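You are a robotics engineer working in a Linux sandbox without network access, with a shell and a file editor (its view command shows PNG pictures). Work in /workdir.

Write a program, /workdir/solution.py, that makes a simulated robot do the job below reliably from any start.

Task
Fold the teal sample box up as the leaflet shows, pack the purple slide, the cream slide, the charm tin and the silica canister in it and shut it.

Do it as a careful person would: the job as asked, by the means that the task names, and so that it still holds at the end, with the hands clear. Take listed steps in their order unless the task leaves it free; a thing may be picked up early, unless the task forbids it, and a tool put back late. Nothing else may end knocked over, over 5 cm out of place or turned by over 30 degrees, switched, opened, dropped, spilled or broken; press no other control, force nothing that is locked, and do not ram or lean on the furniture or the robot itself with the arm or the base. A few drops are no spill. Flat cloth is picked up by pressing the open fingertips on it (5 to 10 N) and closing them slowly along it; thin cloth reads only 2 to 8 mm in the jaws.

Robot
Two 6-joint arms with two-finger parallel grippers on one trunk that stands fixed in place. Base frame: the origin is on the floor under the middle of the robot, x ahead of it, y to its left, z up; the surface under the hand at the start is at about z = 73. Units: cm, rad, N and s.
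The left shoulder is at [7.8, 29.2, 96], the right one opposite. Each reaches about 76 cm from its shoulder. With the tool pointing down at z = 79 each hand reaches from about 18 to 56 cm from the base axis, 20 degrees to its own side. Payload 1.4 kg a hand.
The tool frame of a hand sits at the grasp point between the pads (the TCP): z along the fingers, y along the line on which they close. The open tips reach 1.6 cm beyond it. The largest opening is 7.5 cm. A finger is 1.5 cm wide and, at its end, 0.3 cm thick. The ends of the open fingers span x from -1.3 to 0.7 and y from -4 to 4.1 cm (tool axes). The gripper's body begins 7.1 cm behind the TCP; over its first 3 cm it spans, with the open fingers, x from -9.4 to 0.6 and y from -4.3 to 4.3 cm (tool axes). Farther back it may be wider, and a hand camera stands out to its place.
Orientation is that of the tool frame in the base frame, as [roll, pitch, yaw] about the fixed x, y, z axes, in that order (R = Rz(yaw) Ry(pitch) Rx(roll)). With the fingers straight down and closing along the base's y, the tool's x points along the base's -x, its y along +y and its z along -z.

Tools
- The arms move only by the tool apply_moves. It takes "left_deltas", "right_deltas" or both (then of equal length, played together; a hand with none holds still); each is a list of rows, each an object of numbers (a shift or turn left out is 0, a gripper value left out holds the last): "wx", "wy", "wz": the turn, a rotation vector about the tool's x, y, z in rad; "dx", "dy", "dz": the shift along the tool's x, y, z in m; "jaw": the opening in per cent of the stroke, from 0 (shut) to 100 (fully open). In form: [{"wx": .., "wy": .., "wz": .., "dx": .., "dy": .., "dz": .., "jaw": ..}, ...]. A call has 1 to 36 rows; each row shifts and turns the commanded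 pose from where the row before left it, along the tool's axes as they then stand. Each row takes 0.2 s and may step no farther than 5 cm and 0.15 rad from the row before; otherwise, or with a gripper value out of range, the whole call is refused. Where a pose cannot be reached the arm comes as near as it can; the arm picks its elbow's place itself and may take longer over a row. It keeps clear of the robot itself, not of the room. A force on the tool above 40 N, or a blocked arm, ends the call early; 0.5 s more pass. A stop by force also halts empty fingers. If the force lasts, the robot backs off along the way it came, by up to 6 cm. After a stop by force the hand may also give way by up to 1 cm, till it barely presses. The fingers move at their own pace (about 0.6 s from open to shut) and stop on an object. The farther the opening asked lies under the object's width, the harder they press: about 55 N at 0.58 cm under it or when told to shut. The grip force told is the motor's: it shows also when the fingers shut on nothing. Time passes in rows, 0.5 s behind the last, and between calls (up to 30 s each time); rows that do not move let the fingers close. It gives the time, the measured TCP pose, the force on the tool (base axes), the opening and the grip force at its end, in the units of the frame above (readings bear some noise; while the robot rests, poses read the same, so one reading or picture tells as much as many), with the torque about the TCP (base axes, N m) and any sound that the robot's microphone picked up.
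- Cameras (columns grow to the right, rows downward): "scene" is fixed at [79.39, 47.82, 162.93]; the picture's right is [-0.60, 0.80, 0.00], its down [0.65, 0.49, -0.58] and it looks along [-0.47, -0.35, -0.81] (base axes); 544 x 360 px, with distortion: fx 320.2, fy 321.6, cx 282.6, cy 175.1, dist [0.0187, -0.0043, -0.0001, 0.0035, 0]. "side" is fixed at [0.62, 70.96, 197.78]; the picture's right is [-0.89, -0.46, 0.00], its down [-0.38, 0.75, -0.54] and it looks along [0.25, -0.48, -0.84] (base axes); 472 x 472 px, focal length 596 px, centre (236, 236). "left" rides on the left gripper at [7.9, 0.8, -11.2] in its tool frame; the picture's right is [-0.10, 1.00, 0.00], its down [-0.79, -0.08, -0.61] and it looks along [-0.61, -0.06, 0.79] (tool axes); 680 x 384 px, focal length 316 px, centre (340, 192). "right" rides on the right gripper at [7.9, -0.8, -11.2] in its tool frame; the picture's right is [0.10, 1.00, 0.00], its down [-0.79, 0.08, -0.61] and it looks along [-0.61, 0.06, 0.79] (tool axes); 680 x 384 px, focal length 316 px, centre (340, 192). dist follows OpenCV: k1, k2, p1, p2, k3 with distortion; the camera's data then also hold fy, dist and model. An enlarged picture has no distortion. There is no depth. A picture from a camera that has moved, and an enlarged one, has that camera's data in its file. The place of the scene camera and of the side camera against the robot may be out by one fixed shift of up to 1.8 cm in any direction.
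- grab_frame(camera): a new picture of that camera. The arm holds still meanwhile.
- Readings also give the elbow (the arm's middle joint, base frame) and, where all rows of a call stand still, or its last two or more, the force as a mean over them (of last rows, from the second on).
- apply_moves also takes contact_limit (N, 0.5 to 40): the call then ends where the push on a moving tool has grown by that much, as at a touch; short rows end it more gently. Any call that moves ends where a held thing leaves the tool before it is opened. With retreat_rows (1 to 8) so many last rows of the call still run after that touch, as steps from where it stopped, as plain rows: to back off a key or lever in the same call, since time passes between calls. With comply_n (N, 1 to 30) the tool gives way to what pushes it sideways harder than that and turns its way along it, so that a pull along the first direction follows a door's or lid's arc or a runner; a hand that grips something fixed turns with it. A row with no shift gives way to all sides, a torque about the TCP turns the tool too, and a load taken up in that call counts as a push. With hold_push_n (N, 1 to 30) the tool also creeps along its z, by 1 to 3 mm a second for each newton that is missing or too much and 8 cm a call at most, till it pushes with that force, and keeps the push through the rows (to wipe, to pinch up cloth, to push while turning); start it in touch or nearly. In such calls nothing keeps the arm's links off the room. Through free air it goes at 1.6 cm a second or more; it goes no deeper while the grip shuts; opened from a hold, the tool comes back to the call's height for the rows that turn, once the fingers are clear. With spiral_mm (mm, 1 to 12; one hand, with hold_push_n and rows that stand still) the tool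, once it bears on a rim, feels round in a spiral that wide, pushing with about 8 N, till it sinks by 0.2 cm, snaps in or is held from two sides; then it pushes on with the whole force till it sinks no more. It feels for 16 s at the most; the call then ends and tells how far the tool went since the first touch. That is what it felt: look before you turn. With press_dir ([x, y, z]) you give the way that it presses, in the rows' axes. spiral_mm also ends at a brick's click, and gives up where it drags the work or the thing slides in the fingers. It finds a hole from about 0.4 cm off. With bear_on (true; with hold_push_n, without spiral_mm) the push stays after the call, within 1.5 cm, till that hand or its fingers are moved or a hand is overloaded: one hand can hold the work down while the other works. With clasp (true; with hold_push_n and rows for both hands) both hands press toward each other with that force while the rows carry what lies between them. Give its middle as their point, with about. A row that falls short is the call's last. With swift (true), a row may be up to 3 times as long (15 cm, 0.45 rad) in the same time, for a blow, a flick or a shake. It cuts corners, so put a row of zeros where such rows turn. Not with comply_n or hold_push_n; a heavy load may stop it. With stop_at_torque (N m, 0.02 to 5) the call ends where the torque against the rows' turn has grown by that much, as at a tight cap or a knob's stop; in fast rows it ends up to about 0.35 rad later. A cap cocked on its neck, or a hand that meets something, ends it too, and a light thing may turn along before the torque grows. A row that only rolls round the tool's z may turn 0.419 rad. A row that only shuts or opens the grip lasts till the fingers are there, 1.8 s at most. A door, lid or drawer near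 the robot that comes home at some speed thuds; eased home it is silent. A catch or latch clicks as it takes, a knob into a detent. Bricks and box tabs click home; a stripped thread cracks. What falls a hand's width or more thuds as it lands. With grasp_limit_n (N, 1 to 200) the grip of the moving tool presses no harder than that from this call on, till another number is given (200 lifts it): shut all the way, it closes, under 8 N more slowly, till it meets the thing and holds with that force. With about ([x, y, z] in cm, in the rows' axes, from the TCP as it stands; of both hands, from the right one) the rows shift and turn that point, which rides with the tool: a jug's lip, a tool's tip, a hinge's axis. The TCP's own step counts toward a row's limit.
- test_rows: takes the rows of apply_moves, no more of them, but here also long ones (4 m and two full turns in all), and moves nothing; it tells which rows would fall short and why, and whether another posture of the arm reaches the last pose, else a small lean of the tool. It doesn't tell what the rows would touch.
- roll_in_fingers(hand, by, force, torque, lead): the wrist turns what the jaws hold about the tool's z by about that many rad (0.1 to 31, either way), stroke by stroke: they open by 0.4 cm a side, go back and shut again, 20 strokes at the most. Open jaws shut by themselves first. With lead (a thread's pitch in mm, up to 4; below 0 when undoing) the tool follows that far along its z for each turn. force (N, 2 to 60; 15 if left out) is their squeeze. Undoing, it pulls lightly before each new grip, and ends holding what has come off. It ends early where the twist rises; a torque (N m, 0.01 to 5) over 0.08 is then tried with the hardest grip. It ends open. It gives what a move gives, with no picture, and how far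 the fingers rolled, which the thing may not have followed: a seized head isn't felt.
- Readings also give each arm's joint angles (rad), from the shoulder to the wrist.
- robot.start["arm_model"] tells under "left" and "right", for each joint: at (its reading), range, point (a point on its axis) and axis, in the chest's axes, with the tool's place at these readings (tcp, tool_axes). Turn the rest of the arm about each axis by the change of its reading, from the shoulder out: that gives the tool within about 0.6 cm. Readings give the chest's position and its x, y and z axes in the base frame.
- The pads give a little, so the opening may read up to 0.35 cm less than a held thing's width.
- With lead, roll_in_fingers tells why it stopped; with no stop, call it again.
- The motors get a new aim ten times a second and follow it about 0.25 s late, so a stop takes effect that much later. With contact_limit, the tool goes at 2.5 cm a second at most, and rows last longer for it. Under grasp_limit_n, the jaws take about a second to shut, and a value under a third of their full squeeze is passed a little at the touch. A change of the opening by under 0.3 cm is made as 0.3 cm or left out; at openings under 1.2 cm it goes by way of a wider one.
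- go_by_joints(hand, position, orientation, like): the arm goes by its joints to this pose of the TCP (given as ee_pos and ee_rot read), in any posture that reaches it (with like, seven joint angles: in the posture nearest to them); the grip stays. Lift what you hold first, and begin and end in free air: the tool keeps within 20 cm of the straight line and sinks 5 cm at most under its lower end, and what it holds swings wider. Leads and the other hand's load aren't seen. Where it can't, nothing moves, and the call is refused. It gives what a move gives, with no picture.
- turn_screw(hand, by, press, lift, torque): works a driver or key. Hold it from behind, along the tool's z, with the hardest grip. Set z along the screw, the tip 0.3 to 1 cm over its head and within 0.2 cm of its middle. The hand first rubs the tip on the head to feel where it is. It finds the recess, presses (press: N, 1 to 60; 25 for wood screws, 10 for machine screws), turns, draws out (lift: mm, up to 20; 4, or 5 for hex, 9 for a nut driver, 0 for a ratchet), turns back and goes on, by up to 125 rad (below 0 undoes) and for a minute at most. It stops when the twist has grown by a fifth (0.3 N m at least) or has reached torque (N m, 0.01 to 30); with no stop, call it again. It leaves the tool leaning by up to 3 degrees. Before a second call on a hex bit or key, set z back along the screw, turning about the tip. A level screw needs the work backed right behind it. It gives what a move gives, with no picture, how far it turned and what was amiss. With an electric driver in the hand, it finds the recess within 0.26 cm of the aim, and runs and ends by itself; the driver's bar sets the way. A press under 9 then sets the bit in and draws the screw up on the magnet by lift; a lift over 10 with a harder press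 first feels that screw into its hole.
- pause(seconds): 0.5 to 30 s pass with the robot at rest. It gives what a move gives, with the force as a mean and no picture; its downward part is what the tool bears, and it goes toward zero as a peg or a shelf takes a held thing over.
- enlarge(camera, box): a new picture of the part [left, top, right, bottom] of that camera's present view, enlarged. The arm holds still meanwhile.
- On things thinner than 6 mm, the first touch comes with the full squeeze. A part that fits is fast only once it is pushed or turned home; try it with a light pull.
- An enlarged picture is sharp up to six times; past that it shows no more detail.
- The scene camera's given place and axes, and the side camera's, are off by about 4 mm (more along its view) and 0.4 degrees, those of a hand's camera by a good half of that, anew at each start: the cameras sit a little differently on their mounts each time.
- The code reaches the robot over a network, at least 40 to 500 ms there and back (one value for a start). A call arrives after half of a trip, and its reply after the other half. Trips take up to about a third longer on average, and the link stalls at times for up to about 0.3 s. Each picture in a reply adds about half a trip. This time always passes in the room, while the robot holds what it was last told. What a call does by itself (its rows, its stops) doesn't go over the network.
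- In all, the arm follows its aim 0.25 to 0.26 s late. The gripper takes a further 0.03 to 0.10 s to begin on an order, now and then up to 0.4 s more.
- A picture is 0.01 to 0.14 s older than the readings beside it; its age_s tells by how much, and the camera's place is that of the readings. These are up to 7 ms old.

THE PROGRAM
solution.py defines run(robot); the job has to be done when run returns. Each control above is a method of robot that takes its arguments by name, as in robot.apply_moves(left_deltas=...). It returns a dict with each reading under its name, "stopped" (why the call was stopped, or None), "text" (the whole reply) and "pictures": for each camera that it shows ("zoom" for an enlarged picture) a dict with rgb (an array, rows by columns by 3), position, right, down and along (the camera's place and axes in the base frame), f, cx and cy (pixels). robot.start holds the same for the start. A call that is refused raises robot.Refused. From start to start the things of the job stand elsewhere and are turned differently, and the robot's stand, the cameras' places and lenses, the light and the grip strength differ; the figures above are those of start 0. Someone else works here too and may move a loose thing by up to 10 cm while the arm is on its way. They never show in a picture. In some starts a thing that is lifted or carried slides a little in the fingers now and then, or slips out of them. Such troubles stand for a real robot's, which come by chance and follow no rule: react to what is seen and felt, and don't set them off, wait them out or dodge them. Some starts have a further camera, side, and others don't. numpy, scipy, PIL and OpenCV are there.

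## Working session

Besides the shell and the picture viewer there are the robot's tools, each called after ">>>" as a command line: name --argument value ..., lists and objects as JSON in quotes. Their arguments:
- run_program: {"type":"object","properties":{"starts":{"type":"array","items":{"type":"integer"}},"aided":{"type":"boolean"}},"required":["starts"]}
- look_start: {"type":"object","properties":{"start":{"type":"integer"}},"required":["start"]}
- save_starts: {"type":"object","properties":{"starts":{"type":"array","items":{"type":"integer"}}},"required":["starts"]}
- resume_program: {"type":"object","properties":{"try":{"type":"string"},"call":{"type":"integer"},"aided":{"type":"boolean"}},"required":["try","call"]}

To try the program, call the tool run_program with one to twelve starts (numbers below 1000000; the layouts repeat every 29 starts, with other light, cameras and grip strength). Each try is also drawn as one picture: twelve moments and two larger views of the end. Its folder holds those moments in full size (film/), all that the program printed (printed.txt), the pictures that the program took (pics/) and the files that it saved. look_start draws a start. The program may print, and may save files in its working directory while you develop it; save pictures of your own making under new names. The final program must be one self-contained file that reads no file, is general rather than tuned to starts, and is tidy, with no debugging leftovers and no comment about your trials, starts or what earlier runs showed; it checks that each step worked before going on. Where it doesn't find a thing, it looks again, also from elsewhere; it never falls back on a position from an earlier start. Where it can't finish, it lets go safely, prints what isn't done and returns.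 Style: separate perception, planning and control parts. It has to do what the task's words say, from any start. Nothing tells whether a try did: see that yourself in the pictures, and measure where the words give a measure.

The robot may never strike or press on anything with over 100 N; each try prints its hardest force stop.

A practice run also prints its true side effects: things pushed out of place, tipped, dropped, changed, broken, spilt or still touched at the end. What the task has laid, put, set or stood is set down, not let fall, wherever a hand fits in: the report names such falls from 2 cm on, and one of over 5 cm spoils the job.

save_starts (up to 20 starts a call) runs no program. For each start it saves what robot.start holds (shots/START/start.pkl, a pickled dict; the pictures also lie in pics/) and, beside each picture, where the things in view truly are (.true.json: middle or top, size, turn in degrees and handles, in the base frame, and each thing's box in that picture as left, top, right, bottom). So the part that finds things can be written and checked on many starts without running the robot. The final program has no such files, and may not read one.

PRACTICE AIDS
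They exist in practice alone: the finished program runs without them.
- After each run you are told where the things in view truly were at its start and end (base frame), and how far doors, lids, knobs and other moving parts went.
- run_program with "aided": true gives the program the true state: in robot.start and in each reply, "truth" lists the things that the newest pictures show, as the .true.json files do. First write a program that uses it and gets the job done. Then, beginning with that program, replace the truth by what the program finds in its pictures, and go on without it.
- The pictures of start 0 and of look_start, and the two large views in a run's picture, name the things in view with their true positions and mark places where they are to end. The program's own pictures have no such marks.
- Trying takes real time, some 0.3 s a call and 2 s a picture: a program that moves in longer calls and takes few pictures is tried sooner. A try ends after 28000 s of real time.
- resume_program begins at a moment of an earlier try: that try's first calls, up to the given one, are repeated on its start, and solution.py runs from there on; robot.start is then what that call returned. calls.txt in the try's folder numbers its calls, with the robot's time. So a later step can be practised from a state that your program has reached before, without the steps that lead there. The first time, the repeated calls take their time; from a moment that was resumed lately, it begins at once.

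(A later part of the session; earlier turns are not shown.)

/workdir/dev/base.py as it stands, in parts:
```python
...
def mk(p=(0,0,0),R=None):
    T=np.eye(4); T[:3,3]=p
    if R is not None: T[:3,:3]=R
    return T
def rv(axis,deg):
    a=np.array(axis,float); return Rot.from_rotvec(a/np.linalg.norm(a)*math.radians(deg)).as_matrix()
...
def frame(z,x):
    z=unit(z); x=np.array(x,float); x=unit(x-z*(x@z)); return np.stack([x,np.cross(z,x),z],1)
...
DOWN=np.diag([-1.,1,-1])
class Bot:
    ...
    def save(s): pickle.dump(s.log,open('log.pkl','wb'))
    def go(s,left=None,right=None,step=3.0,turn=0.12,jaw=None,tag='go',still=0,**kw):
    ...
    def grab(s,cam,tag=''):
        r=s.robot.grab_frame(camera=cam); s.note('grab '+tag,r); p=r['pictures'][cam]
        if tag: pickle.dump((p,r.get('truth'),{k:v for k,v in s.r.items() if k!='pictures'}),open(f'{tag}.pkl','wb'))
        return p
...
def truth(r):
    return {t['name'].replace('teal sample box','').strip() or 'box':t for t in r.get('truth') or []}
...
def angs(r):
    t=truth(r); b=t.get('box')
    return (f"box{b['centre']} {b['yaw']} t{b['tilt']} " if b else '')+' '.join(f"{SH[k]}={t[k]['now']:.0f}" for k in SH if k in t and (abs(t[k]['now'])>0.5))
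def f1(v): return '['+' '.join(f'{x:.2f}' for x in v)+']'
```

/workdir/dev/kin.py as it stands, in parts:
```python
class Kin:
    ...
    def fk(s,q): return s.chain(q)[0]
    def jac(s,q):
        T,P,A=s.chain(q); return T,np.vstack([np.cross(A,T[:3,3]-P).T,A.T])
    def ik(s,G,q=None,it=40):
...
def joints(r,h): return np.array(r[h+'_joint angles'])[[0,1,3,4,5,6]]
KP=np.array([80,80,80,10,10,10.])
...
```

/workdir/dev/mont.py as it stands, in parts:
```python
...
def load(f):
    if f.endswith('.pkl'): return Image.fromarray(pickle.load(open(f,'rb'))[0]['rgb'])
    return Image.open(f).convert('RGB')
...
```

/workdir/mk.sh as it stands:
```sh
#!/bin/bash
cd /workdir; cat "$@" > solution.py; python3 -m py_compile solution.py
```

```bash
cd /workdir && cat dev/kin.py dev/model.py dev/see.py
```

```text
class Kin:
    def __init__(s,start,h):
        m=start['arm_model'][h]; k=[0,1,3,4,5,6]
        A=np.array(start['chest axes']).T; o=np.array(start['chest position'])
        s.q0=np.array(m['at'])[k]; s.lim=np.array(m['range'])[k]
        s.pt=np.array(m['point'])[k]@A.T+o; ax=np.array(m['axis'])[k]@A.T; s.ax=ax/np.linalg.norm(ax,axis=1)[:,None]
        s.T0=mk(A@np.array(m['tcp'])+o,Rot.from_matrix(A@np.array(m['tool_axes']).T).as_matrix())
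        s.K=[np.array([[0,-a[2],a[1]],[a[2],0,-a[0]],[-a[1],a[0],0]]) for a in s.ax]; s.K2=[k@k for k in s.K]
    def chain(s,q):
        R=np.eye(3); t=np.zeros(3); P=np.empty((6,3)); A=np.empty((6,3))
        for i in range(6):
            P[i]=R@s.pt[i]+t; A[i]=R@s.ax[i]; d=q[i]-s.q0[i]
            Ri=np.eye(3)+math.sin(d)*s.K[i]+(1-math.cos(d))*s.K2[i]
            t=t+R@(s.pt[i]-Ri@s.pt[i]); R=R@Ri
        return mk(t,R)@s.T0,P,A
    def fk(s,q): return s.chain(q)[0]
    def jac(s,q):
        T,P,A=s.chain(q); return T,np.vstack([np.cross(A,T[:3,3]-P).T,A.T])
    def ik(s,G,q=None,it=40):
        q=np.array(s.q0 if q is None else q,float)
        for i in range(it):
            T,J=s.jac(q); e=np.r_[G[:3,3]-T[:3,3],20*cv2.Rodrigues(G[:3,:3]@T[:3,:3].T)[0].ravel()]
            if np.linalg.norm(e)<0.02: break
            J=J*np.array([1,1,1,20,20,20])[:,None]
            dq=np.linalg.solve(J.T@J+1.0*np.eye(6),J.T@e); dq*=min(1,0.4/np.abs(dq).max())
            q=np.clip(q+dq,s.lim[:,0],s.lim[:,1])
        return q,np.linalg.norm(e)
def joints(r,h): return np.array(r[h+'_joint angles'])[[0,1,3,4,5,6]]
KP=np.array([80,80,80,10,10,10.])
def loaded(kin,T,F,q=None,at=(0,0,1.6)):
    """command that leaves the tool at T while it pushes with F at the tool point `at`"""
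    q,e=kin.ik(T,q)
    if e>0.1: print('!! ik',e.round(2),f1(T[:3,3]))
    if F is None or not np.any(F): return T
    _,J=kin.jac(q); r=T[:3,:3]@np.array(at)
    tau=J.T@np.r_[F,np.cross(r,F)]/100
    return kin.fk(q+tau/KP)@np.linalg.inv(kin.fk(q))@T
CARD=0.25
def _sym(half): return half+[(-x,y) for x,y in half[::-1]]
def _panels():
    out={'base':(None,None,None,_sym([(10.65,-7.65),(10.65,7.65)])),
     'front':('base',(0,-7.65),(-1,0),_sym([(10.75,-13.575),(10.75,-8.2),(10.65,-7.65)])),
     'top':('front',(0,-13.575),(-1,0),_sym([(10.38,-14.225),(10.38,-13.575)])),
     'inner':('top',(0,-14.225),(-1,0),_sym([(4.15,-19.83),(4.35,-20.1),(7.35,-20.1),(7.55,-19.83),(10.08,-19.83),(10.38,-14.225)])),
     'back':('base',(0,7.65),(1,0),_sym([(10.65,7.65),(10.65,13.575)])),
     'lid':('back',(0,13.575),(1,0),_sym([(10.21,13.575),(10.21,27.87)])),
     'flap':('lid',(0,27.87),(1,0),_sym([(9.7,27.87),(8.45,32.87)]))}
    for s,n in((1,'+'),(-1,'-')):
        def m(p,sy=1):
            p=[(s*x,sy*y) for x,y in p]; return p[::s*sy]
        ear=[(10.93,7.33),(16.38,7.33),(16.38,11.3),(15.38,13.27),(10.93,13.27)]
        out['side'+n]=('base',(10.65*s,0),(0,-s),m([(10.65,-7.33),(16.56,-7.33),(16.56,7.33),(10.65,7.33)]))
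        out['fear'+n]=('side'+n,(0,-7.33),(-1,0),m(ear,-1))
        out['bear'+n]=('side'+n,(0,7.33),(1,0),m(ear))
        out['wing'+n]=('lid',(10.21*s,0),(0,-s),m([(10.21,14.25),(11.2,14.45),(12.2,15.1),(13.2,16.25),(14.2,17.8),(15.22,19.8),(15.22,25.2),(10.21,27.2)]))
    return out
PANELS=_panels()
HINGES=[n for n in PANELS if n!='base']
TRUE={'front':'front wall','top':'wall top','inner':'inner wall','back':'back wall','lid':'lid','flap':'lid flap','side+':'right side','side-':'left side','fear+':'right front ear','fear-':'left front ear','bear+':'right back ear','bear-':'left back ear','wing+':'right lid wing','wing-':'left lid wing'}
def panel_frames(ang):
    F={'base':np.eye(4)}
    for n in HINGES:
        par,p,a,_=PANELS[n]; p=np.array([*p,CARD/2]); R=cv2.Rodrigues(np.array([*a,0.])*math.radians(ang.get(n,0)))[0]
        F[n]=F[par]@mk(p-R@p,R)
    return F
def lineage(n): return [] if n=='base' else [n]+lineage(PANELS[n][0])
def xf(T,P): return np.asarray(P,float)@T[:3,:3].T+T[:3,3]
def _samples(step=0.5):
    P=[];D=[];I=[]
    for i,(n,(_,_,_,poly)) in enumerate(PANELS.items()):
        poly=np.array(poly,float)
        for a,b in zip(poly,np.roll(poly,-1,0)):
            L=np.linalg.norm(b-a); k=int(L/step)
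            for t in (np.arange(k)+0.5)/max(k,1):
                P.append(a+(b-a)*t); D.append((b-a)/L); I.append(i)
    return np.array(P),np.array(D),np.array(I)
SP,SD,SI=_samples()
NAMES=list(PANELS)
MOVES=np.array([[h in lineage(n) for h in HINGES] for n in NAMES])
class View:
    """a picture with its camera; T maps camera axes (right, down, along) to the base frame"""
    def __init__(s,p):
        s.rgb=p['rgb']; s.f,s.cx,s.cy=p['f'],p['cx'],p['cy']
        if 'dist' in p:
            Km=np.array([[p['f'],0,p['cx']-.5],[0,p['fy'],p['cy']-.5],[0,0,1]]); Kn=Km.copy(); Kn[1,1]=p['f']
            s.rgb=cv2.undistort(s.rgb,Km,np.array(p['dist'],float),None,Kn)
        s.T=mk(p['position'],Rot.from_matrix(np.stack([p['right'],p['down'],p['along']],1)).as_matrix()); s.T0=s.T.copy()
        c=s.rgb.astype(np.float32); s.teal=cv2.GaussianBlur(np.minimum(c[...,1],c[...,2]*1.15)-c[...,0],(0,0),0.7)
        s.H,s.W=s.teal.shape; s.hidden=np.zeros((s.H,s.W),np.uint8)
    def cam(s,X): return (np.asarray(X,float)-s.T[:3,3])@s.T[:3,:3]
    def px(s,X):
        C=s.cam(X); return C[...,:2]/np.maximum(C[...,2:],0.5)*s.f+[s.cx-.5,s.cy-.5]
    def ray(s,uv):
        uv=np.asarray(uv,float); return np.concatenate([(uv-[s.cx-.5,s.cy-.5])/s.f,np.ones(uv.shape[:-1]+(1,))],-1)@s.T[:3,:3].T
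    def onplane(s,uv,z):
        d=s.ray(uv); return s.T[:3,3]+d*((z-s.T[2,3])/d[...,2:])
    def fill(s,img,X,val=1):
        C=s.cam(X); out=[]
        for a,b in zip(C,np.roll(C,-1,0)):
            if a[2]>=1: out.append(a)
            if (a[2]>=1)!=(b[2]>=1): out.append(a+(b-a)*(1-a[2])/(b[2]-a[2]))
        if len(out)>2:
            C=np.array(out); uv=C[:,:2]/C[:,2:]*s.f+[s.cx-.5,s.cy-.5]
            cv2.fillPoly(img,[np.round(uv*8).astype(np.int32)],val,cv2.LINE_8,3)
def look(img,uv): return cv2.remap(img,uv[...,0].astype(np.float32),uv[...,1].astype(np.float32),cv2.INTER_LINEAR,borderMode=cv2.BORDER_REPLICATE)
def outline(v,B,ang):
    """points of the model's silhouette: world points, panel index, pixel, outward pixel normal"""
    F=panel_frames(ang); mask=np.zeros((v.H,v.W),np.uint8); X=np.zeros((len(SP),3)); D=X.copy(); O=X.copy()
    for i,n in enumerate(NAMES):
        T=B@F[n]; z=CARD if (v.T[:3,3]-T[:3,3])@T[:3,2]>CARD/2 else 0
        poly=np.array(PANELS[n][3],float); v.fill(mask,xf(T,np.c_[poly,np.full(len(poly),z)]))
        m=SI==i; X[m]=xf(T,np.c_[SP[m],np.full(m.sum(),z)]); D[m]=SD[m]@T[:3,:2].T; O[m]=np.c_[SD[m,1],-SD[m,0]]@T[:3,:2].T
    uv=v.px(X); t=v.px(X+0.05*D)-uv; n=np.c_[t[:,1],-t[:,0]]/(np.linalg.norm(t,axis=1)[:,None]+1e-9)
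    n*=np.sign(((v.px(X+0.05*O)-uv)*n).sum(1))[:,None]
    ok=(v.cam(X)[:,2]>3)&(uv>4).all(1)&(uv<[v.W-5,v.H-5]).all(1)
    prof=look(mask,uv[:,None]+n[:,None]*np.array([-2.5,2,3.5,5])[None,:,None])
    ok&=(prof[:,0]>0)&(prof[:,1:].max(1)==0)&(look(v.hidden,uv[None])[0]==0)
    return X[ok],SI[ok],uv[ok],n[ok]
def edge_offsets(v,uv,n,reach):
    """signed distance along n to the best teal-to-other step, and its strength"""
    if not len(uv): return np.zeros(0),np.zeros(0)
    t=np.arange(-reach-3,reach+3.01,0.5); pts=uv[:,None]+n[:,None]*t[None,:,None]
    p=look(v.teal,pts); hid=look(v.hidden,pts)>0
    g=p[:,2:-6]-p[:,6:-2]; inner=p[:,:-8]; outer=p[:,8:]; tc=t[4:-4]
    g=np.where((inner>12)&(outer<0.5*inner)&~hid[:,8:],g,0)
    k=np.argmax(g*(1-0.5*np.abs(tc)/reach),1).clip(1,len(tc)-2); r=np.arange(len(k))
    a,b,c=g[r,k-1],g[r,k],g[r,k+1]
    return tc[k]+0.5*np.clip(0.5*(a-c)/np.minimum(a-2*b+c,-1e-6),-1,1),b
def fit(views,B,ang,free=(),sig_box=None,sig_cam=None,reaches=(12,8,5,3,3),sig_ang=20):
    """Gauss-Newton fit of box pose, hinge angles and camera poses to the teal silhouette."""
    B=B.copy(); ang=dict(ang); nh=len(free); N=3+nh+6*len(views); hi=[HINGES.index(h) for h in free]
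    sig=np.r_[(sig_box[0],sig_box[0],math.radians(sig_box[1])) if sig_box else [1e-5]*3,[math.radians(sig_ang)]*nh]
    for i in range(len(views)):
        c=sig_cam[i] if sig_cam and sig_cam[i] else (1e-5,1e-5); sig=np.r_[sig,[c[0]]*3,[math.radians(c[1])]*3]
    tot=np.zeros(N)
    for reach in reaches:
        F=panel_frames(ang); Js=[];rs=[]; seen=0; info=[]
        for i,v in enumerate(views):
            X,I,uv,n=outline(v,B,ang); d,g=edge_offsets(v,uv,n,reach); seen+=len(X); ok=g>8
            info.append((X,I,uv,n,d,ok))
            X,I,n,d=X[ok],I[ok],n[ok],d[ok]; C=v.cam(X)
            G=(np.c_[n,-(n*C[:,:2]).sum(1)/C[:,2]]*(v.f/C[:,2:]))@v.T[:3,:3].T
            J=np.zeros((len(X),N)); J[:,:2]=G[:,:2]; J[:,2]=np.cross(X-B[:3,3],G)[:,2]
            for k,h in enumerate(free):
                par,p,a,_=PANELS[h]; T=B@F[par]
                J[:,3+k]=(np.cross(X-xf(T,[*p,CARD/2]),G)@(T[:3,:2]@a))*MOVES[I,hi[k]]
            o=3+nh+6*i; J[:,o:o+3]=-G; J[:,o+3:o+6]=-np.cross(X-v.T[:3,3],G)
            Js.append(J); rs.append(d)
        J=np.vstack(Js)*sig; r=np.concatenate(rs); x=np.zeros(N); sc=max(0.5,reach/5)
        for it in range(6):
            e=r-J@x; w=1/(1+(e/(sc*(2 if it<2 else 1)))**2)/(3*sc*sc*4)
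            Hs=J.T@(J*w[:,None])+np.eye(N); x=np.linalg.solve(Hs,J.T@(w*r)-tot)
        tot+=x; x=x*sig
        B=mk(B[:3,3]+[x[0],x[1],0],cv2.Rodrigues(np.array([0,0,x[2]]))[0]@B[:3,:3])
        for k,h in enumerate(free): ang[h]=ang.get(h,0)+math.degrees(x[3+k])
        for i,v in enumerate(views):
            o=3+nh+6*i; v.T=mk(v.T[:3,3]+x[o:o+3],cv2.Rodrigues(x[o+3:o+6].copy())[0]@v.T[:3,:3])
    return dict(B=B,ang=ang,good=int((np.abs(e)<1).sum()),seen=seen,rms=float(np.sqrt(np.mean(np.minimum(e**2,1)))) if len(e) else 9,cov=np.linalg.inv(Hs)*np.outer(sig,sig),info=info)
def hide_own(v,width):
    """masks the hand's own fingers; uses the camera's mount in the tool frame"""
    keep=v.T; v.T=v.mount
    for sg in(1,-1):
        y=sg*width/2
        P=np.array([(x,y+sg*t,z) for x,t,z in[(0.3,-.1,1.7),(-1.2,-.1,1.7),(0.3,.4,1.7),(-1.2,.4,1.7),(0.6,-.1,-7),(0.6,2.7,-6),(0.6,2.7,-8),(-9,2.7,-7),(-9,-.1,-7)]])
        cv2.fillConvexPoly(v.hidden,cv2.convexHull(v.px(P).astype(np.int32)),1)
    P=np.array([(x,y,z) for x in(0.8,-9) for y in(-5.5,5.5) for z in(-6.6,-10)])
    cv2.fillConvexPoly(v.hidden,cv2.convexHull(v.px(P).astype(np.int32)),1)
    v.hidden=cv2.dilate(v.hidden,np.ones((7,7),np.uint8)); v.T=keep
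def draw(v,B,ang,info=None,k=1):
    im=cv2.resize(v.rgb,None,fx=k,fy=k,interpolation=cv2.INTER_CUBIC); F=panel_frames(ang)
    for c in cv2.findContours(v.hidden,cv2.RETR_LIST,cv2.CHAIN_APPROX_SIMPLE)[0]: cv2.polylines(im,[c*k],True,(90,90,255),1)
    for n in NAMES:
        T=B@F[n]; z=CARD if (v.T[:3,3]-T[:3,3])@T[:3,2]>CARD/2 else 0
        poly=np.array(PANELS[n][3],float); X=xf(T,np.c_[poly,np.full(len(poly),z)])
        for a,b in zip(X,np.roll(X,-1,0)):
            if v.cam(a)[2]>2 and v.cam(b)[2]>2:
                cv2.line(im,*[tuple(int(t) for t in np.round(((v.px(q)+.5)*k-.5)*8)) for q in(a,b)],(255,255,0),1,cv2.LINE_AA,3)
    if info:
        X,I,uv,n,d,ok=info
        for u,dd,o,nn in zip(uv,d,ok,n):
            cv2.circle(im,tuple(int(t) for t in (u+nn*dd*o+.5)*k),2,(255,0,0) if not o or abs(dd)>1 else (255,255,255),-1)
    return im
```

```bash
cd /workdir && cat dev/x2.py dev/x3.py dev/all.py dev/mont.py; ls runs/011_start4 runs/011_start4/film; python3 -c "
import pickle
s=pickle.load(open('shots/4/start.pkl','rb'))
print(s.keys())
print(s['arm_model']['left'])
for t in s.get('truth') or []: print(t)
"; cat shots/4/pics/*scene*.true.json | head -c 5000
```

```text
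def run(robot):
    b=Bot(robot); B=mk([41.2,5.8,73.0],rv([0,0,1],-179)); Bi=np.linalg.inv(B)
    K={h:Kin(robot.start,h) for h in('left','right')}
    def tool(h,tip,R,F=(0,0,0)): 
        R=B[:3,:3]@R; T=mk(B[:3,:3]@np.array(tip,float)+B[:3,3]-R[:,2]*1.6,R)
        return loaded(K[h],T,B[:3,:3]@np.array(F,float),joints(b.r,h))
    def say(tag,h):
        r=b.r; M=Bi@pose(r,h); C=Bi@b.cmd[h]
        print(tag,f1(M[:3,3]+M[:3,2]*1.6),'F',np.round(Bi[:3,:3]@r.get(h+'_mean force',r[h+'_ft_force']),1),r['stopped'] or '',angs(r)[3:].replace(', 73.1',''))
    RL=frame([0,0.15,-1],[0,-1,0]); RR=frame([0,-0.5,-1],[0,1,0])
    L=lambda p,F=(0,0,0):tool('left',p,RL,F); Rr=lambda p,F=(0,0,0):tool('right',p,RR,F)
    b.go(left=L([17.5,-4,4]),right=Rr([-6,10,4]),jaw=0,still=3)
    b.go(right=[Rr([-6,10,0.6]),Rr([-6,10,0.6],[0,0,-5]),Rr([-6,10,0.6],[3,0,-20])],left=L([17.5,-4,0.1]),step=1,still=2); say('R','right')
    b.grab('scene')
    b.go(left=L([16.7,-4,0.1],[-7,0,0]),still=2); say('L','left')
    def arc(a,N,up=2):
        c,s=math.cos(math.radians(a)),math.sin(math.radians(a))
        return L([10.8+5.9*c,-4,0.1+5.9*s],[-N*c-up*s,0,-N*s+up*c])
    b.go(left=[arc(a,7) for a in(0,5,10,15,20,25,30,35,40)],still=0); say('a40','left')
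    b.go(left=L([19,-4,4]),still=2); say('off','left')
    b.grab('scene','s3')
    def P(a,r=4.2):
        c,s=math.cos(math.radians(a)),math.sin(math.radians(a))
        return L([10.65+r*c+0.4*s,-4,0.12+r*s-0.4*c],[-1.5*s,0,1.5*c])
    b.go(left=L([17,-4,1.5]))
    last=30
    for a in(60,75,90,105,120,135,150):
        b.go(left=[P(x) for x in range(last,a+1,15)],still=2); say(f'p{a}','left')
        if a==90: b.grab('scene','s4')
        last=a-45 if a>60 else 30
        b.go(left=[P(x) for x in range(a,last-1,-15)],still=2); say(f'  rel','left')
    b.r=robot.pause(seconds=10); say('wait','left')
    b.grab('scene','s5')
    b.save()
def run(robot):
    b=Bot(robot); B=boxT(robot.start); K={h:Kin(robot.start,h) for h in('left','right')}
    rng=np.random.default_rng(1); n=0
    for h,sg in(('left',1),('right',-1)):
        o='right' if h=='left' else 'left'
        b.go(**{o:mk([25,-50*sg,96],DOWN)},jaw=0)
        k=0
        while k<22:
            p=np.array([rng.uniform(28,52),rng.uniform(-8,28)*sg,rng.uniform(78,92)])
            az=rng.uniform(0,110)*-sg; lean=[rng.uniform(-.2,.4),-sg*rng.uniform(-.2,.5),-1]
            R=frame(lean,rv([0,0,1],az)@[-1,0,0]); T=mk(p,R)
            q,e=K[h].ik(T)
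            if e>0.05 or (np.minimum(q-K[h].lim[:,0],K[h].lim[:,1]-q)<0.15).any(): continue
            cam=p+R@[7.9,0,-11.2]; al=R@[-.61,0,.79]; hit=cam+al*(73-cam[2])/al[2]
            if al[2]>-0.4 or np.linalg.norm(hit[:2]-B[:2,3])>16 or cam[0]<20: continue
            b.go(**{h:T},still=2); b.grab(h,f'c{n:02d}'); n+=1; k+=1
        b.go(**{h:mk([25,50*sg,96],DOWN)})
    b.save()
import sys
for _f in('base','kin','model','see'): exec(open(f'/workdir/dev/{_f}.py').read())
np.set_printoptions(precision=2,suppress=True,linewidth=200)
def grid(ims,cols,w=None,out='/workdir/tmp/a.png'):
    w=w or ims[0].shape[1]; ims=[cv2.resize(m,(w,int(m.shape[0]*w/m.shape[1])),interpolation=cv2.INTER_AREA) for m in ims]
    h=max(m.shape[0] for m in ims); W=np.zeros((h*((len(ims)+cols-1)//cols),w*cols,3),np.uint8)
    for i,m in enumerate(ims): W[h*(i//cols):h*(i//cols)+m.shape[0],w*(i%cols):w*(i%cols+1)]=m
    Image.fromarray(W).save(out)
import sys,pickle,glob
from PIL import Image,ImageDraw
def load(f):
    if f.endswith('.pkl'): return Image.fromarray(pickle.load(open(f,'rb'))[0]['rgb'])
    return Image.open(f).convert('RGB')
cols=int(sys.argv[1]); w=int(sys.argv[2]); fs=sys.argv[3:]
ims=[load(f) for f in fs]; ims=[m.resize((w,int(m.height*w/m.width)),Image.LANCZOS) for m in ims]
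rows=[ims[i:i+cols] for i in range(0,len(ims),cols)]
W=Image.new('RGB',(w*cols,sum(max(m.height for m in r) for r in rows))); y=0;k=0
for r in rows:
    for i,m in enumerate(r):
        W.paste(m,(i*w,y)); ImageDraw.Draw(W).text((i*w+3,y+3),fs[k].split('/')[-1][:-4],fill=(255,255,0)); k+=1
    y+=max(m.height for m in r)
W.save('/workdir/tmp/a.png')
runs/011_start4:
calls.txt
film
film.png
l3.pkl
log.pkl
pics
printed.txt
s3.pkl
s4.pkl
solution.py

runs/011_start4/film:
00_0s.png
01_9s.png
02_9s.png
03_9s.png
04_9s.png
05_15s.png
06_15s.png
07_16s.png
08_16s.png
09_17s.png
10_17s.png
11_17s.png
dict_keys(['stopped', 'text', 'time_s', 'left_ee_pos', 'left_ee_rot', 'left_ft_force', 'left_wrist_torque', 'left_gripper_width', 'left_grasp_force', 'left_joint angles', 'left_elbow', 'right_ee_pos', 'right_ee_rot', 'right_ft_force', 'right_wrist_torque', 'right_gripper_width', 'right_grasp_force', 'right_joint angles', 'right_elbow', 'chest position', 'chest axes', 'pictures', 'arm_model'])
{'at': [0.24557, 0.19391, 0.0, 1.76331, 1.1753, 1.57027, 0.24504], 'range': [[-2.58309, 3.01942], [-1.53589, 2.05949], [0.0, 0.0], [0.03491, 3.05433], [-1.53589, 1.53589], [0.03491, 3.10669], [-2.05949, 2.05949]], 'point': [[6.0, 30.0, -4.09], [7.94, 29.51, 0.0], [7.94, 29.51, 0.0], [12.87, 28.28, 25.91], [37.08, 22.21, 22.23], [40.98, 21.24, 14.87], [37.18, 22.19, 11.3]], 'axis': [[0.0, 0.0, -1.0], [0.2431, 0.97, 0.0], [0.0, 0.0, 0.0], [0.2431, 0.97, 0.0], [0.2431, 0.97, 0.0], [0.97, -0.2431, 0.0092], [-0.0088, 0.0028, 1.0]], 'slides': [False, False, False, False, False, False, False], 'tcp': [32.89, 22.15, -1.84], 'tool_axes': [[-1.0, 0.0005, -0.0088], [0.0005, 1.0, -0.0028], [0.0088, -0.0028, -1.0]]}
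{"time_s": 0.0, "things": [{"name": "teal sample box", "centre": [41.2, 5.8, 73.1], "size": [21.3, 15.3, 0.3], "yaw": -179.0, "tilt": 0, "foot_top_z": [73.0, 73.3], "box": [188, 145, 303, 215]}, {"name": "purple slide", "centre": [29.1, 44.7, 75.2], "size": [5.3, 13.4, 4.4], "yaw": -108.0, "tilt": 0, "foot_top_z": [73.0, 77.4], "box": [134, 99, 165, 118]}, {"name": "teal sample box inside", "top": [41.2, 5.6, 73.3], "size": [18.6, 11.6], "yaw": -179.0}, {"name": "cream slide", "centre": [52.5, 45.4, 75.2], "size": [5.3, 13.4, 4.4], "yaw": 34.0, "tilt": 0, "foot_top_z": [73.0, 77.4]}, {"name": "charm tin", "centre": [26.9, -25.5, 74.1], "size": [3.5, 3.5, 2.2], "yaw": 13.0, "tilt": 0, "foot_top_z": [73.0, 75.2], "box": [244, 292, 265, 316]}, {"name": "silica canister", "centre": [43.0, -36.8, 74.5], "size": [2.4, 2.4, 3.0], "yaw": 57.0, "tilt": 0, "foot_top_z": [73.0, 76.0], "box": [366, 299, 382, 321]}, {"name": "teal sample box inner wall", "centre": [41.0, 22.9, 73.1], "handles": [[40.9, 25.0, 73.1]], "moves": "turns", "axis": [1.0, 0.01, 0.0], "pivot": [41.0, 20.0, 73.1], "now": -0.0, "shut_open": [90.0, 0.0], "box": [171, 122, 254, 159]}, {"name": "teal sample box right front ear", "centre": [27.5, 15.8, 73.1], "handles": [[27.9, 18.1, 73.1]], "moves": "turns", "axis": [1.0, 0.01, 0.0], "pivot": [27.4, 12.9, 73.1], "now": -0.0, "shut_open": [90.0, 0.0], "box": [159, 162, 188, 183]}, {"name": "teal sample box wall top", "centre": [41.0, 19.7, 73.1], "moves": "turns", "axis": [1.0, 0.01, 0.0], "pivot": [41.0, 19.3, 73.1], "now": -0.0, "shut_open": [90.0, 0.0], "box": [179, 132, 256, 160]}, {"name": "teal sample box front wall", "centre": [41.1, 16.4, 73.1], "moves": "turns", "axis": [1.0, 0.01, 0.0], "pivot": [41.1, 13.4, 73.1], "now": -0.0, "shut_open": [90.0, 0.0], "box":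 [178, 133, 269, 174]}, {"name": "teal sample box right side", "centre": [27.6, 5.6, 73.1], "moves": "turns", "axis": [-0.01, 1.0, 0.0], "pivot": [30.6, 5.6, 73.1], "now": 0.0, "shut_open": [90.0, 0.0], "box": [164, 175, 217, 225]}, {"name": "teal sample box right back ear", "centre": [27.8, -4.7, 73.1], "handles": [[28.2, -6.9, 73.1]], "moves": "turns", "axis": [-1.0, -0.01, 0.0], "pivot": [27.7, -1.7, 73.1], "now": 0.0, "shut_open": [90.0, 0.0], "box": [191, 214, 228, 242]}, {"name": "teal sample box right lid wing", "centre": [29.1, -15.5, 73.1], "handles": [[27.1, -17.0, 73.1]], "moves": "turns", "axis": [-0.01, 1.0, 0.0], "pivot": [31.3, -15.1, 73.1], "now": 0.0, "shut_open": [90.0, 0.0], "box": [223, 234, 267, 285]}, {"name": "teal sample box left front ear", "centre": [54.7, 16.2, 73.1], "handles": [[53.5, 18.5, 73.1]], "moves": "turns", "axis": [1.0, 0.01, 0.0], "pivot": [54.8, 13.3, 73.1], "now": -0.0, "shut_open": [90.0, 0.0], "box": [259, 128, 289, 146]}, {"name": "teal sample box back wall", "centre": [41.4, -4.8, 73.1], "moves": "turns", "axis": [-1.0, -0.01, 0.0], "pivot": [41.3, -1.9, 73.1], "now": -0.0, "shut_open": [90.0, 0.0], "box": [218, 179, 319, 234]}, {"name": "teal sample box lid", "centre": [41.5, -14.9, 73.1], "moves": "turns", "axis": [-1.0, -0.01, 0.0], "pivot": [41.4, -7.8, 73.1], "now": -0.0, "shut_open": [90.0, 0.0], "box": [233, 195, 360, 283]}]}
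```

View /workdir/start0/pics/000_side.png

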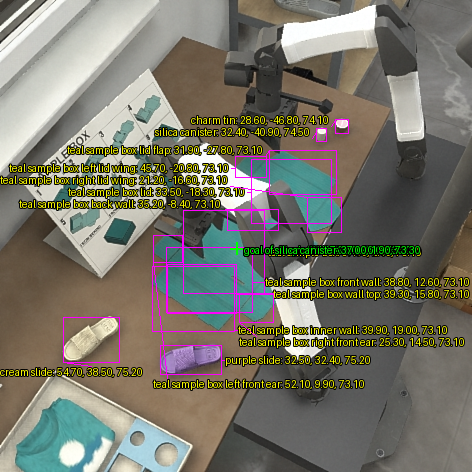

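View /workdir/start0/pics/000_scene.png

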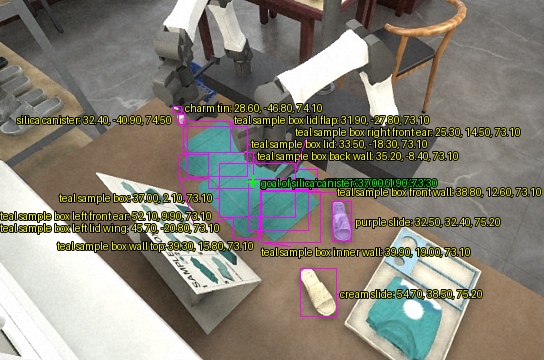

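```bash
cd /workdir && cat tmp/c2.py; ls tmp; python3 tmp/c2.py 2>&1 | tail -30
```

```text
exec(open('/workdir/dev/all.py').read())
from scipy.optimize import least_squares
out=pickle.load(open('tmp/cal.pkl','rb'))
def ex(x): return mk(x[:3],cv2.Rodrigues(np.radians(x[3:6]))[0])
for s in(4,27):
  st=pickle.load(open(f'shots/{s}/start.pkl','rb'))
  for h in('left','right'):
    K=Kin(st,h); D=[d for d in out[s] if d[0]==h and d[4]>0.93*d[5] and d[4]>60]
    allq=[d[1] for d in out[s] if d[0]==h]
    prev={id(d):(allq[i-1] if i else K.q0) for i,d in enumerate([d for d in out[s] if d[0]==h])}
    def grav(q):
        T,P,A=K.chain(q); pts=[((P[1]+P[2])/2,1.5,1),((P[2]+P[3])/2,1.0,2),(P[4],0.5,3),(P[5],0.4,4),(xf(T,[-4.4,0,-9]),0.7,5)]
        return np.array([sum(m*9.8*np.cross(p-P[j],[0,0,-1])@A[j]/100 for p,m,k in pts if k>=j) for j in range(6)])
    G={id(d):grav(d[1]) for d in D}
    def res(x,use,raw=False):
        R=[]
        for d in D:
            _,q,M,Tt,_,_,cov,mount,_,Tc,_=d
            dq=np.radians(x[:6]+use[0]*x[12:18]*G[id(d)]+use[1]*x[18:24]*np.sign(q-prev[id(d)]))
            T=K.fk(q+dq)@np.linalg.inv(K.fk(q))@M@ex(x[6:12]*use[2])@ex(x[24:30]*use[3]*[1,1,1,0,0,0])
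            C=T@mount
            e=np.r_[Tc[:3,3]-C[:3,3],Rot.from_matrix(Tc[:3,:3]@C[:3,:3].T).as_rotvec()]
            R.append(np.r_[Tt[:3,3]-T[:3,3],np.degrees(e[3:])] if raw else np.linalg.solve(np.linalg.cholesky(cov+np.diag([.03**2]*3+[.001**2]*3)),e))
        return np.array(R) if raw else np.r_[np.ravel(R),x/5]
    for use in((0,0,0,0),(0,0,1,0),(1,0,1,0),(0,1,1,0),(1,1,1,0)):
        r=least_squares(res,np.zeros(30),args=(use,)); e=res(r.x,use,True)
        print(s,h,use,len(D),'chi',round(np.sqrt(2*r.cost/len(D)/6),2),'rms',np.sqrt((e**2).mean(0)),'dq',r.x[:6],'tool',r.x[6:12]*use[2],*(['g',r.x[12:18]] if use[0] else []),*(['b',r.x[18:24]] if use[1] else []))
a.png
blank.png
c.py
c2.py
cal.pkl
f.py
g.py
k.py
ls.py
m.py
r.py
4 left (0, 0, 0, 0) 17 chi 6.45 rms [0.25 0.5  0.49 1.02 1.08 0.42] dq [-1.32  3.07 -4.25  4.95 -0.76  1.73] tool [0. 0. 0. 0. 0. 0.]
4 left (0, 0, 1, 0) 17 chi 6.11 rms [0.31 0.45 0.45 0.72 1.15 0.31] dq [-0.58  3.   -3.93  4.68  0.15 11.79] tool [ 0.04  1.09 -0.    0.93 -0.96  9.42]
4 left (1, 0, 1, 0) 17 chi 5.84 rms [0.28 0.45 0.4  0.62 0.95 0.35] dq [-0.65  0.42 -4.46  4.42  0.27  7.15] tool [-0.07  0.78  0.68  1.29 -0.88  4.78] g [0.   0.11 0.29 1.14 0.46 0.18]
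4 left (0, 1, 1, 0) 17 chi 5.82 rms [0.31 0.35 0.51 0.82 1.15 0.27] dq [-0.84  3.59 -4.69  4.92 -0.03 10.2 ] tool [ 0.19  0.83 -0.17  0.67 -0.83  8.09] b [-0.3   0.1   0.2   0.05  0.11 -0.16]
4 left (1, 1, 1, 0) 17 chi 5.46 rms [0.28 0.33 0.42 0.56 0.87 0.33] dq [-1.08  0.31 -6.44  4.82 -0.1   7.51] tool [-0.02  0.64  0.7   0.96 -0.68  5.57] g [ 0.    0.14  0.54  1.23  0.95 -0.26] b [-0.26  0.14  0.42  0.19 -0.   -0.18]
4 right (0, 0, 0, 0) 17 chi 1.84 rms [0.21 0.17 0.13 0.24 0.41 0.23] dq [ 0.82  1.07 -1.22  0.18  2.35 -1.38] tool [0. 0. 0. 0. 0. 0.]
4 right (0, 0, 1, 0) 17 chi 1.47 rms [0.2  0.14 0.12 0.22 0.38 0.19] dq [ 0.69  0.35 -0.31  0.    2.18 -0.63] tool [-0.32 -0.05  0.15  0.27 -0.01 -0.85]
4 right (1, 0, 1, 0) 17 chi 1.32 rms [0.18 0.16 0.13 0.19 0.37 0.19] dq [ 0.63 -0.76 -0.4   0.11  2.07 -1.14] tool [-0.36 -0.02  0.55  0.3   0.05 -0.39] g [-0.    0.04  0.04  0.73  0.83 -0.06]
4 right (0, 1, 1, 0) 17 chi 1.13 rms [0.16 0.12 0.11 0.21 0.34 0.18] dq [ 0.8   0.79 -0.76  0.08  2.29 -0.32] tool [-0.17 -0.04  0.04  0.19 -0.15 -1.06] b [-0.15 -0.04  0.   -0.03 -0.06 -0.05]
4 right (1, 1, 1, 0) 17 chi 1.04 rms [0.14 0.13 0.12 0.19 0.34 0.17] dq [ 0.74  0.02 -0.83  0.15  2.22 -0.61] tool [-0.21 -0.01  0.31  0.22 -0.11 -0.81] g [-0.    0.03  0.03  0.55  0.52  0.03] b [-0.14 -0.02  0.02 -0.   -0.05 -0.04]
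27 left (0, 0, 0, 0) 18 chi 2.57 rms [0.2  0.2  0.16 0.3  0.32 0.16] dq [ 0.18  1.57 -1.49  0.9   0.72  1.94] tool [0. 0. 0. 0. 0. 0.]
27 left (0, 0, 1, 0) 18 chi 1.75 rms [0.15 0.13 0.07 0.24 0.29 0.17] dq [-0.23  0.63 -0.73  1.06  0.39 -2.91] tool [-0.35 -0.39  0.44 -0.37  0.22 -4.46]
27 left (1, 0, 1, 0) 18 chi 1.31 rms [0.13 0.1  0.06 0.17 0.34 0.17] dq [-0.36  0.06 -1.01  0.93  0.47  0.87] tool [-0.37 -0.2   0.7  -0.25  0.21 -0.54] g [-0.    0.02  0.07  0.74 -0.3  -0.14]
27 left (0, 1, 1, 0) 18 chi 1.39 rms [0.14 0.08 0.09 0.22 0.24 0.13] dq [-0.24  0.99 -1.14  1.2   0.37 -0.75] tool [-0.26 -0.3   0.32 -0.38  0.08 -2.27] b [-0.19 -0.02 -0.01 -0.1  -0.11 -0.06]
27 left (1, 1, 1, 0) 18 chi 1.09 rms [0.11 0.08 0.06 0.17 0.32 0.14] dq [-0.35  0.78 -1.5   0.95  0.41  2.04] tool [-0.3  -0.16  0.45 -0.34  0.11  0.63] g [-0.   -0.    0.11  0.5  -0.55  0.05] b [-0.16 -0.02 -0.   -0.03 -0.14 -0.05]
27 right (0, 0, 0, 0) 19 chi 3.63 rms [0.21 0.35 0.25 0.48 0.35 0.3 ] dq [-0.75  1.96 -2.05  2.6  -0.24 -1.62] tool [0. 0. 0. 0. 0. 0.]
27 right (0, 0, 1, 0) 19 chi 2.7 rms [0.26 0.33 0.16 0.57 0.42 0.32] dq [-0.82  0.18 -0.92  2.9  -0.01 -2.06] tool [-0.45  0.    0.82 -0.18  0.2   0.42]
27 right (1, 0, 1, 0) 19 chi 2.25 rms [0.2  0.32 0.13 0.53 0.41 0.31] dq [-0.85  1.5  -3.44  2.74 -0.13 -0.15] tool [-0.39 -0.09  0.64  0.08  0.15 -1.54] g [ 0.   -0.08  0.39  0.58 -0.75  0.  ]
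27 right (0, 1, 1, 0) 19 chi 2.27 rms [0.2  0.31 0.14 0.54 0.33 0.26] dq [-0.79  1.14 -1.9   3.1  -0.12  1.23] tool [-0.21 -0.2   0.54 -0.02  0.09 -2.81] b [-0.19 -0.11  0.01 -0.15  0.03 -0.07]
27 right (1, 1, 1, 0) 19 chi 2.03 rms [0.17 0.31 0.14 0.5  0.36 0.24] dq [-0.86  2.31 -3.57  2.96 -0.22  0.45] tool [-0.21 -0.08  0.43  0.21  0.11 -2.1 ] g [ 0.   -0.09  0.28  0.36 -0.84 -0.  ] b [-0.19 -0.01 -0.01 -0.11 -0.02 -0.06]
```

```bash
cd /workdir && cat > dev/xp.py <<'EOF'
DQ={4:{'left':[-1.32,3.07,-4.25,4.95,-0.76,1.73],'right':[0.82,1.07,-1.22,0.18,2.35,-1.38]},27:{'left':[0.18,1.57,-1.49,0.9,0.72,1.94],'right':[-0.75,1.96,-2.05,2.6,-0.24,-1.62]}}
KE=1/(1/KP+np.radians([0,0.05,0.1,0.6,0.6,0.3]))
class X(Bot):
    def setup(s,st,B):
        s.K={h:Kin(s.robot.start,h) for h in('left','right')}; s.dq={h:np.radians(v) for h,v in DQ[st].items()}; s.B=B; s.Bi=np.linalg.inv(B); s.q={h:joints(s.r,h) for h in s.K}
    def T(s,h,p,R,at=(0,0,1.6),F=(0,0,0),fat=None):
        """tool point `at` at box point p"""
        R=s.B[:3,:3]@R; G=mk(s.B[:3,:3]@np.array(p,float)+s.B[:3,3]-R@np.array(at,float),R); K=s.K[h]
        q,e=K.ik(G,s.q[h])
        if e>0.1: print('!! ik',h,e.round(2),f1(G[:3,3]))
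        s.q[h]=q; F=s.B[:3,:3]@np.array(F,float); r=R@np.array(at if fat is None else fat,float)
        tau=K.jac(q)[1].T@np.r_[F,np.cross(r,F)]/100
        return K.fk(q-s.dq[h]+tau/KE)
    def true(s,h): return s.Bi@s.K[h].fk(joints(s.r,h)+s.dq[h])
    def say(s,tag,h,keys=None):
        r=s.r; M=s.true(h); w=r[h+'_gripper_width']; t=truth(r)
        tips=[M[:3,3]+M[:3,:3]@[0,sg*w/2,1.6] for sg in(1,-1)]
        print(tag,f1(tips[0]),f1(tips[1]),'w',w,'g',r[h+'_grasp_force'],'F',np.round(s.Bi[:3,:3]@r.get(h+'_mean force',r[h+'_ft_force']),0),r['stopped'] or '',angs(r)[3:].replace(', 73.1',''))
EOF
cat > dev/x4.py <<'EOF'
def run(robot):
    b=X(robot); b.setup(4,mk([41.2,5.8,73.0],rv([0,0,1],-179))); h='right'
    b.go(left=mk([25,50,96],DOWN))
    R0=frame([0,0,-1],[0,1,0])   # tool y = +X
    def P(w,a,z=0.25,P=0,x=10.2): return b.T(h,[x,-2,z],rv([0,-1,0],a)@R0,at=(0,-w/2,1.6),F=(0,0,-P))
    b.go(right=P(7.5,0,3),jaw=100,still=2); b.grab('scene'); b.say('above',h)
    b.go(right=[P(7.5,-2,0.3),P(7.5,-2,0.25,6),P(7.5,-2,0.25,12)],step=1,still=2); b.say('press',h); b.grab(h,'a0')
    b.grab('scene')
    b.go(right=P(6.2,-2,0.25,12),jaw=6.2/7.5*100,still=4,grasp_limit_n=15); b.say('close',h)
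    for a,w in((5,5.9),(15,5.6),(30,5.3)):
        b.go(right=P(w,a,0.25,12),jaw=w/7.5*100,still=2,turn=0.05); b.say(f'rot{a}',h)
    b.grab(h,'a1'); b.grab('scene','a2')
    b.go(right=P(5.3,30,0.25,8),jaw=100,still=3); b.say('open',h)
    b.save()
EOF
./mk.sh dev/base.py dev/kin.py dev/xp.py dev/x4.py
```

```text
(no output)
```

>>> run_program --starts '[4]' --aided true

```text
start 4: the program ran to its end; ended at 17 s after 13 calls; force stops 1, the hardest at 40 N; side effects: sample box right side is still touched; picture: runs/014_start4/film.png
truly, at the start (base frame, cm): teal sample box middle [41.2, 5.8, 73.1], turned -179.0 degrees; purple slide middle [29.1, 44.7, 75.2], turned -108.0 degrees; teal sample box inside top [41.2, 5.6, 73.3], turned -179.0 degrees; cream slide middle [52.5, 45.4, 75.2], turned 34.0 degrees; charm tin middle [26.9, -25.5, 74.1], turned 13.0 degrees; silica canister middle [43.0, -36.8, 74.5], turned 57.0 degrees; teal sample box inner wall middle [41.0, 22.9, 73.1], turned to -0.0 degrees (shut 90.0, open 0.0); teal sample box right front ear middle [27.5, 15.8, 73.1], turned to -0.0 degrees (shut 90.0, open 0.0); teal sample box wall top middle [41.0, 19.7, 73.1], turned to -0.0 degrees (shut 90.0, open 0.0); teal sample box front wall middle [41.1, 16.4, 73.1], turned to -0.0 degrees (shut 90.0, open 0.0); teal sample box right side middle [27.6, 5.6, 73.1], turned to 0.0 degrees (shut 90.0, open 0.0); teal sample box right back ear middle [27.8, -4.7, 73.1], turned to 0.0 degrees (shut 90.0, open 0.0); teal sample box right lid wing middle [29.1, -15.5, 73.1], turned to 0.0 degrees (shut 90.0, open 0.0); teal sample box left front ear middle [54.7, 16.2, 73.1], turned to -0.0 degrees (shut 90.0, open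 0.0); teal sample box back wall middle [41.4, -4.8, 73.1], turned to -0.0 degrees (shut 90.0, open 0.0); teal sample box lid middle [41.5, -14.9, 73.1], turned to -0.0 degrees (shut 90.0, open 0.0)
truly, at the end (base frame, cm): teal sample box middle [42.6, 6.5, 73.1], turned 179.0 degrees; purple slide middle [29.1, 44.7, 75.2], turned -108.0 degrees; teal sample box inside top [42.6, 6.3, 73.3], turned 179.0 degrees; cream slide middle [52.5, 45.4, 75.2], turned 34.0 degrees; charm tin middle [26.9, -25.5, 74.1], turned 13.0 degrees; silica canister middle [43.0, -36.8, 74.5], turned 57.0 degrees; teal sample box right side middle [29.0, 6.7, 73.2], turned to 0.2 degrees (shut 90.0, open 0.0); teal sample box right front ear middle [29.2, 17.0, 73.2], turned to 0.2 degrees (shut 90.0, open 0.0); teal sample box right back ear middle [28.8, -3.5, 73.2], turned to 0.5 degrees (shut 90.0, open 0.0); teal sample box front wall middle [42.8, 17.1, 73.2], turned to 0.0 degrees (shut 90.0, open 0.0); teal sample box wall top middle [42.8, 20.4, 73.2], turned to -0.1 degrees (shut 90.0, open 0.0); teal sample box back wall middle [42.4, -4.1, 73.2], turned to 0.0 degrees (shut 90.0, open 0.0); teal sample box inner wall middle [42.9, 23.6, 73.2], turned to -0.0 degrees (shut 90.0, open 0.0); teal sample box right lid wing middle [29.8, -14.4, 73.2], turned to 0.0 degrees (shut 90.0, open 0.0); teal sample box lid middle [42.2, -14.2, 73.2], turned to -0.0 degrees (shut 90.0, open 0.0); teal sample box left side middle [56.2, 6.3, 73.2], turned to 0.0 degrees (shut 90.0, open 0.0)
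truly, parts that move: teal sample box inner wall turns from 90 (shut) to 0 (open) degrees: -0 at the start, -0 to -0 on the way, -0 at the end; teal sample box right front ear turns from 90 (shut) to 0 (open) degrees: -0 at the start, -0 to 0.2 on the way, 0.2 at the end; teal sample box wall top turns from 90 (shut) to 0 (open) degrees: -0 at the start, -0.1 to -0 on the way, -0.1 at the end; teal sample box front wall turns from 90 (shut) to 0 (open) degrees: -0 at the start, -0 to 0.1 on the way, 0 at the end; teal sample box right side turns from 90 (shut) to 0 (open) degrees: 0 at the start, 0 to 7.3 on the way, 0.2 at the end; teal sample box right back ear turns from 90 (shut) to 0 (open) degrees: 0 at the start, 0 to 0.5 on the way, 0.5 at the end; teal sample box right lid wing turns from 90 (shut) to 0 (open) degrees: 0 at the start, 0 to 0 on the way, 0 at the end; teal sample box left front ear turns from 90 (shut) to 0 (open) degrees: -0 at the start, -0 to -0 on the way, -0 at the end
above [17.55 -1.95 3.24] [10.05 -1.91 3.25] w 7.5 g 0.1 F [3. 5. 0.]  [41.2, 5.8] -179.0 t0 
press [18.01 -1.96 -0.29] [10.52 -1.96 -0.13] w 7.5 g 0.1 F [-1. -1. 12.]  [41.2, 5.8] -179.0 t0 
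close [16.89 -1.89 -0.23] [10.48 -1.88 -0.06] w 6.42 g 6.4 F [ 0. -1. 12.]  [41.1, 5.8] -179.0 t0 
rot5 [16.67 -1.85 0.48] [10.65 -1.84 -0.07] w 6.05 g 5.2 F [ 3.  2. 12.]  [41.1, 5.8] -179.0 t0 RS=7
rot15 [16.24 -1.85 1.46] [10.99 -1.84 -0.04] w 5.46 g 0.0 F [ 3.  2. 12.]  [41.3, 5.8] -179.0 t0 
!! ik right 1.76 [29.47 7.60 75.96]
rot30 [15.30 -2.41 2.31] [10.51 -2.36 -0.15] w 5.38 g 0.0 F [ 7.  7. 18.]  [41.6, 6.0, 73.2] -180.0 t0 
!! ik right 1.76 [29.47 7.60 75.96]
open [16.08 -3.36 3.58] [9.71 -3.18 0.28] w 7.18 g 0.0 F [-3. -5. -2.] stopped in row 2 (right hand): the force on the tool passed its limit at 40 N (the readings are from after the stop); the commanded pose is now the measured one [42.6, 6.5] 179.0 t0
```

```bash
cd /workdir && python3 dev/mont.py 2 680 runs/014_start4/a0.pkl runs/014_start4/a1.pkl runs/014_start4/a2.pkl runs/014_start4/film/11*.png
```

```text
(no output)
```

View /workdir/tmp/a.png

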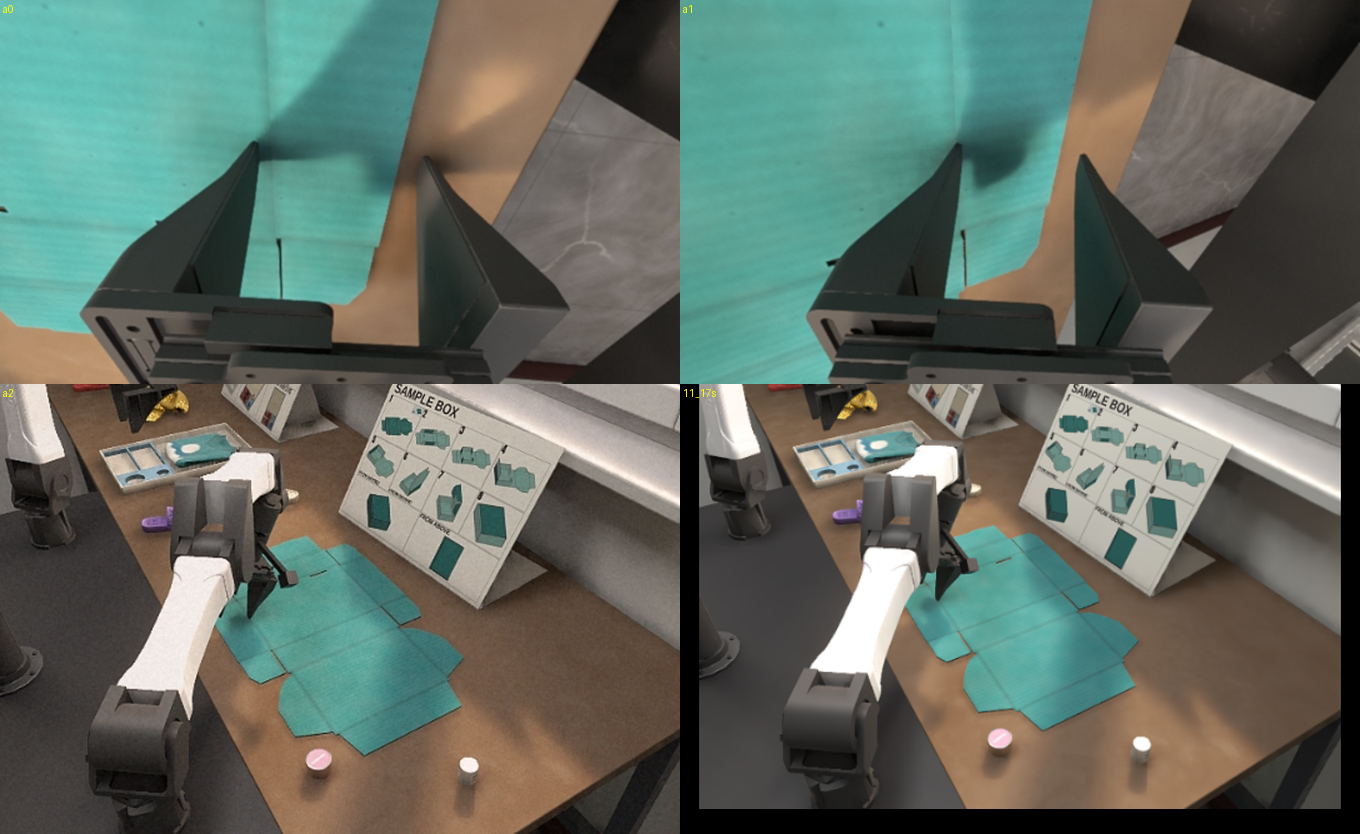

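```bash
cd /workdir && cat > dev/x4.py <<'EOF'
def run(robot):
    b=X(robot); b.setup(4,mk([41.2,5.8,73.0],rv([0,0,1],-179))); h='right'
    b.go(left=mk([25,50,96],DOWN))
    R0=rv([-1,0,0],20)@frame([0,0,-1],[0,1,0])   # tool y = +X
    def P(w,a,z=0.25,P=0,x=10.2): return b.T(h,[x,-2,z],rv([0,-1,0],a)@R0,at=(0.3,-w/2,1.6),F=(0,0,-P))
    b.go(right=P(7.5,0,3),jaw=100,still=2); b.grab('scene'); b.say('above',h)
    b.go(right=[P(7.5,-2,0.3),P(7.5,-2,0.25,6),P(7.5,-2,0.25,15),P(7.5,-2,0.25,25)],step=1,still=2); b.say('press',h); b.grab(h,'a0')
    b.grab('scene')
    b.go(right=P(6.4,-2,0.25,25),jaw=0,still=8,grasp_limit_n=9); b.say('close',h)
    for a in (2,5,8,11,14,18,22,26,30,35,40):
        b.go(right=P(6.4,a,0.25,25),still=1,turn=0.05); b.say(f'rot{a}',h)
    b.grab(h,'a1'); b.grab('scene','a2')
    b.go(right=P(6.4,40,0.25,25),jaw=100,still=3); b.say('open',h)
    b.save()
EOF
./mk.sh dev/base.py dev/kin.py dev/xp.py dev/x4.py
```

```text
(no output)
```

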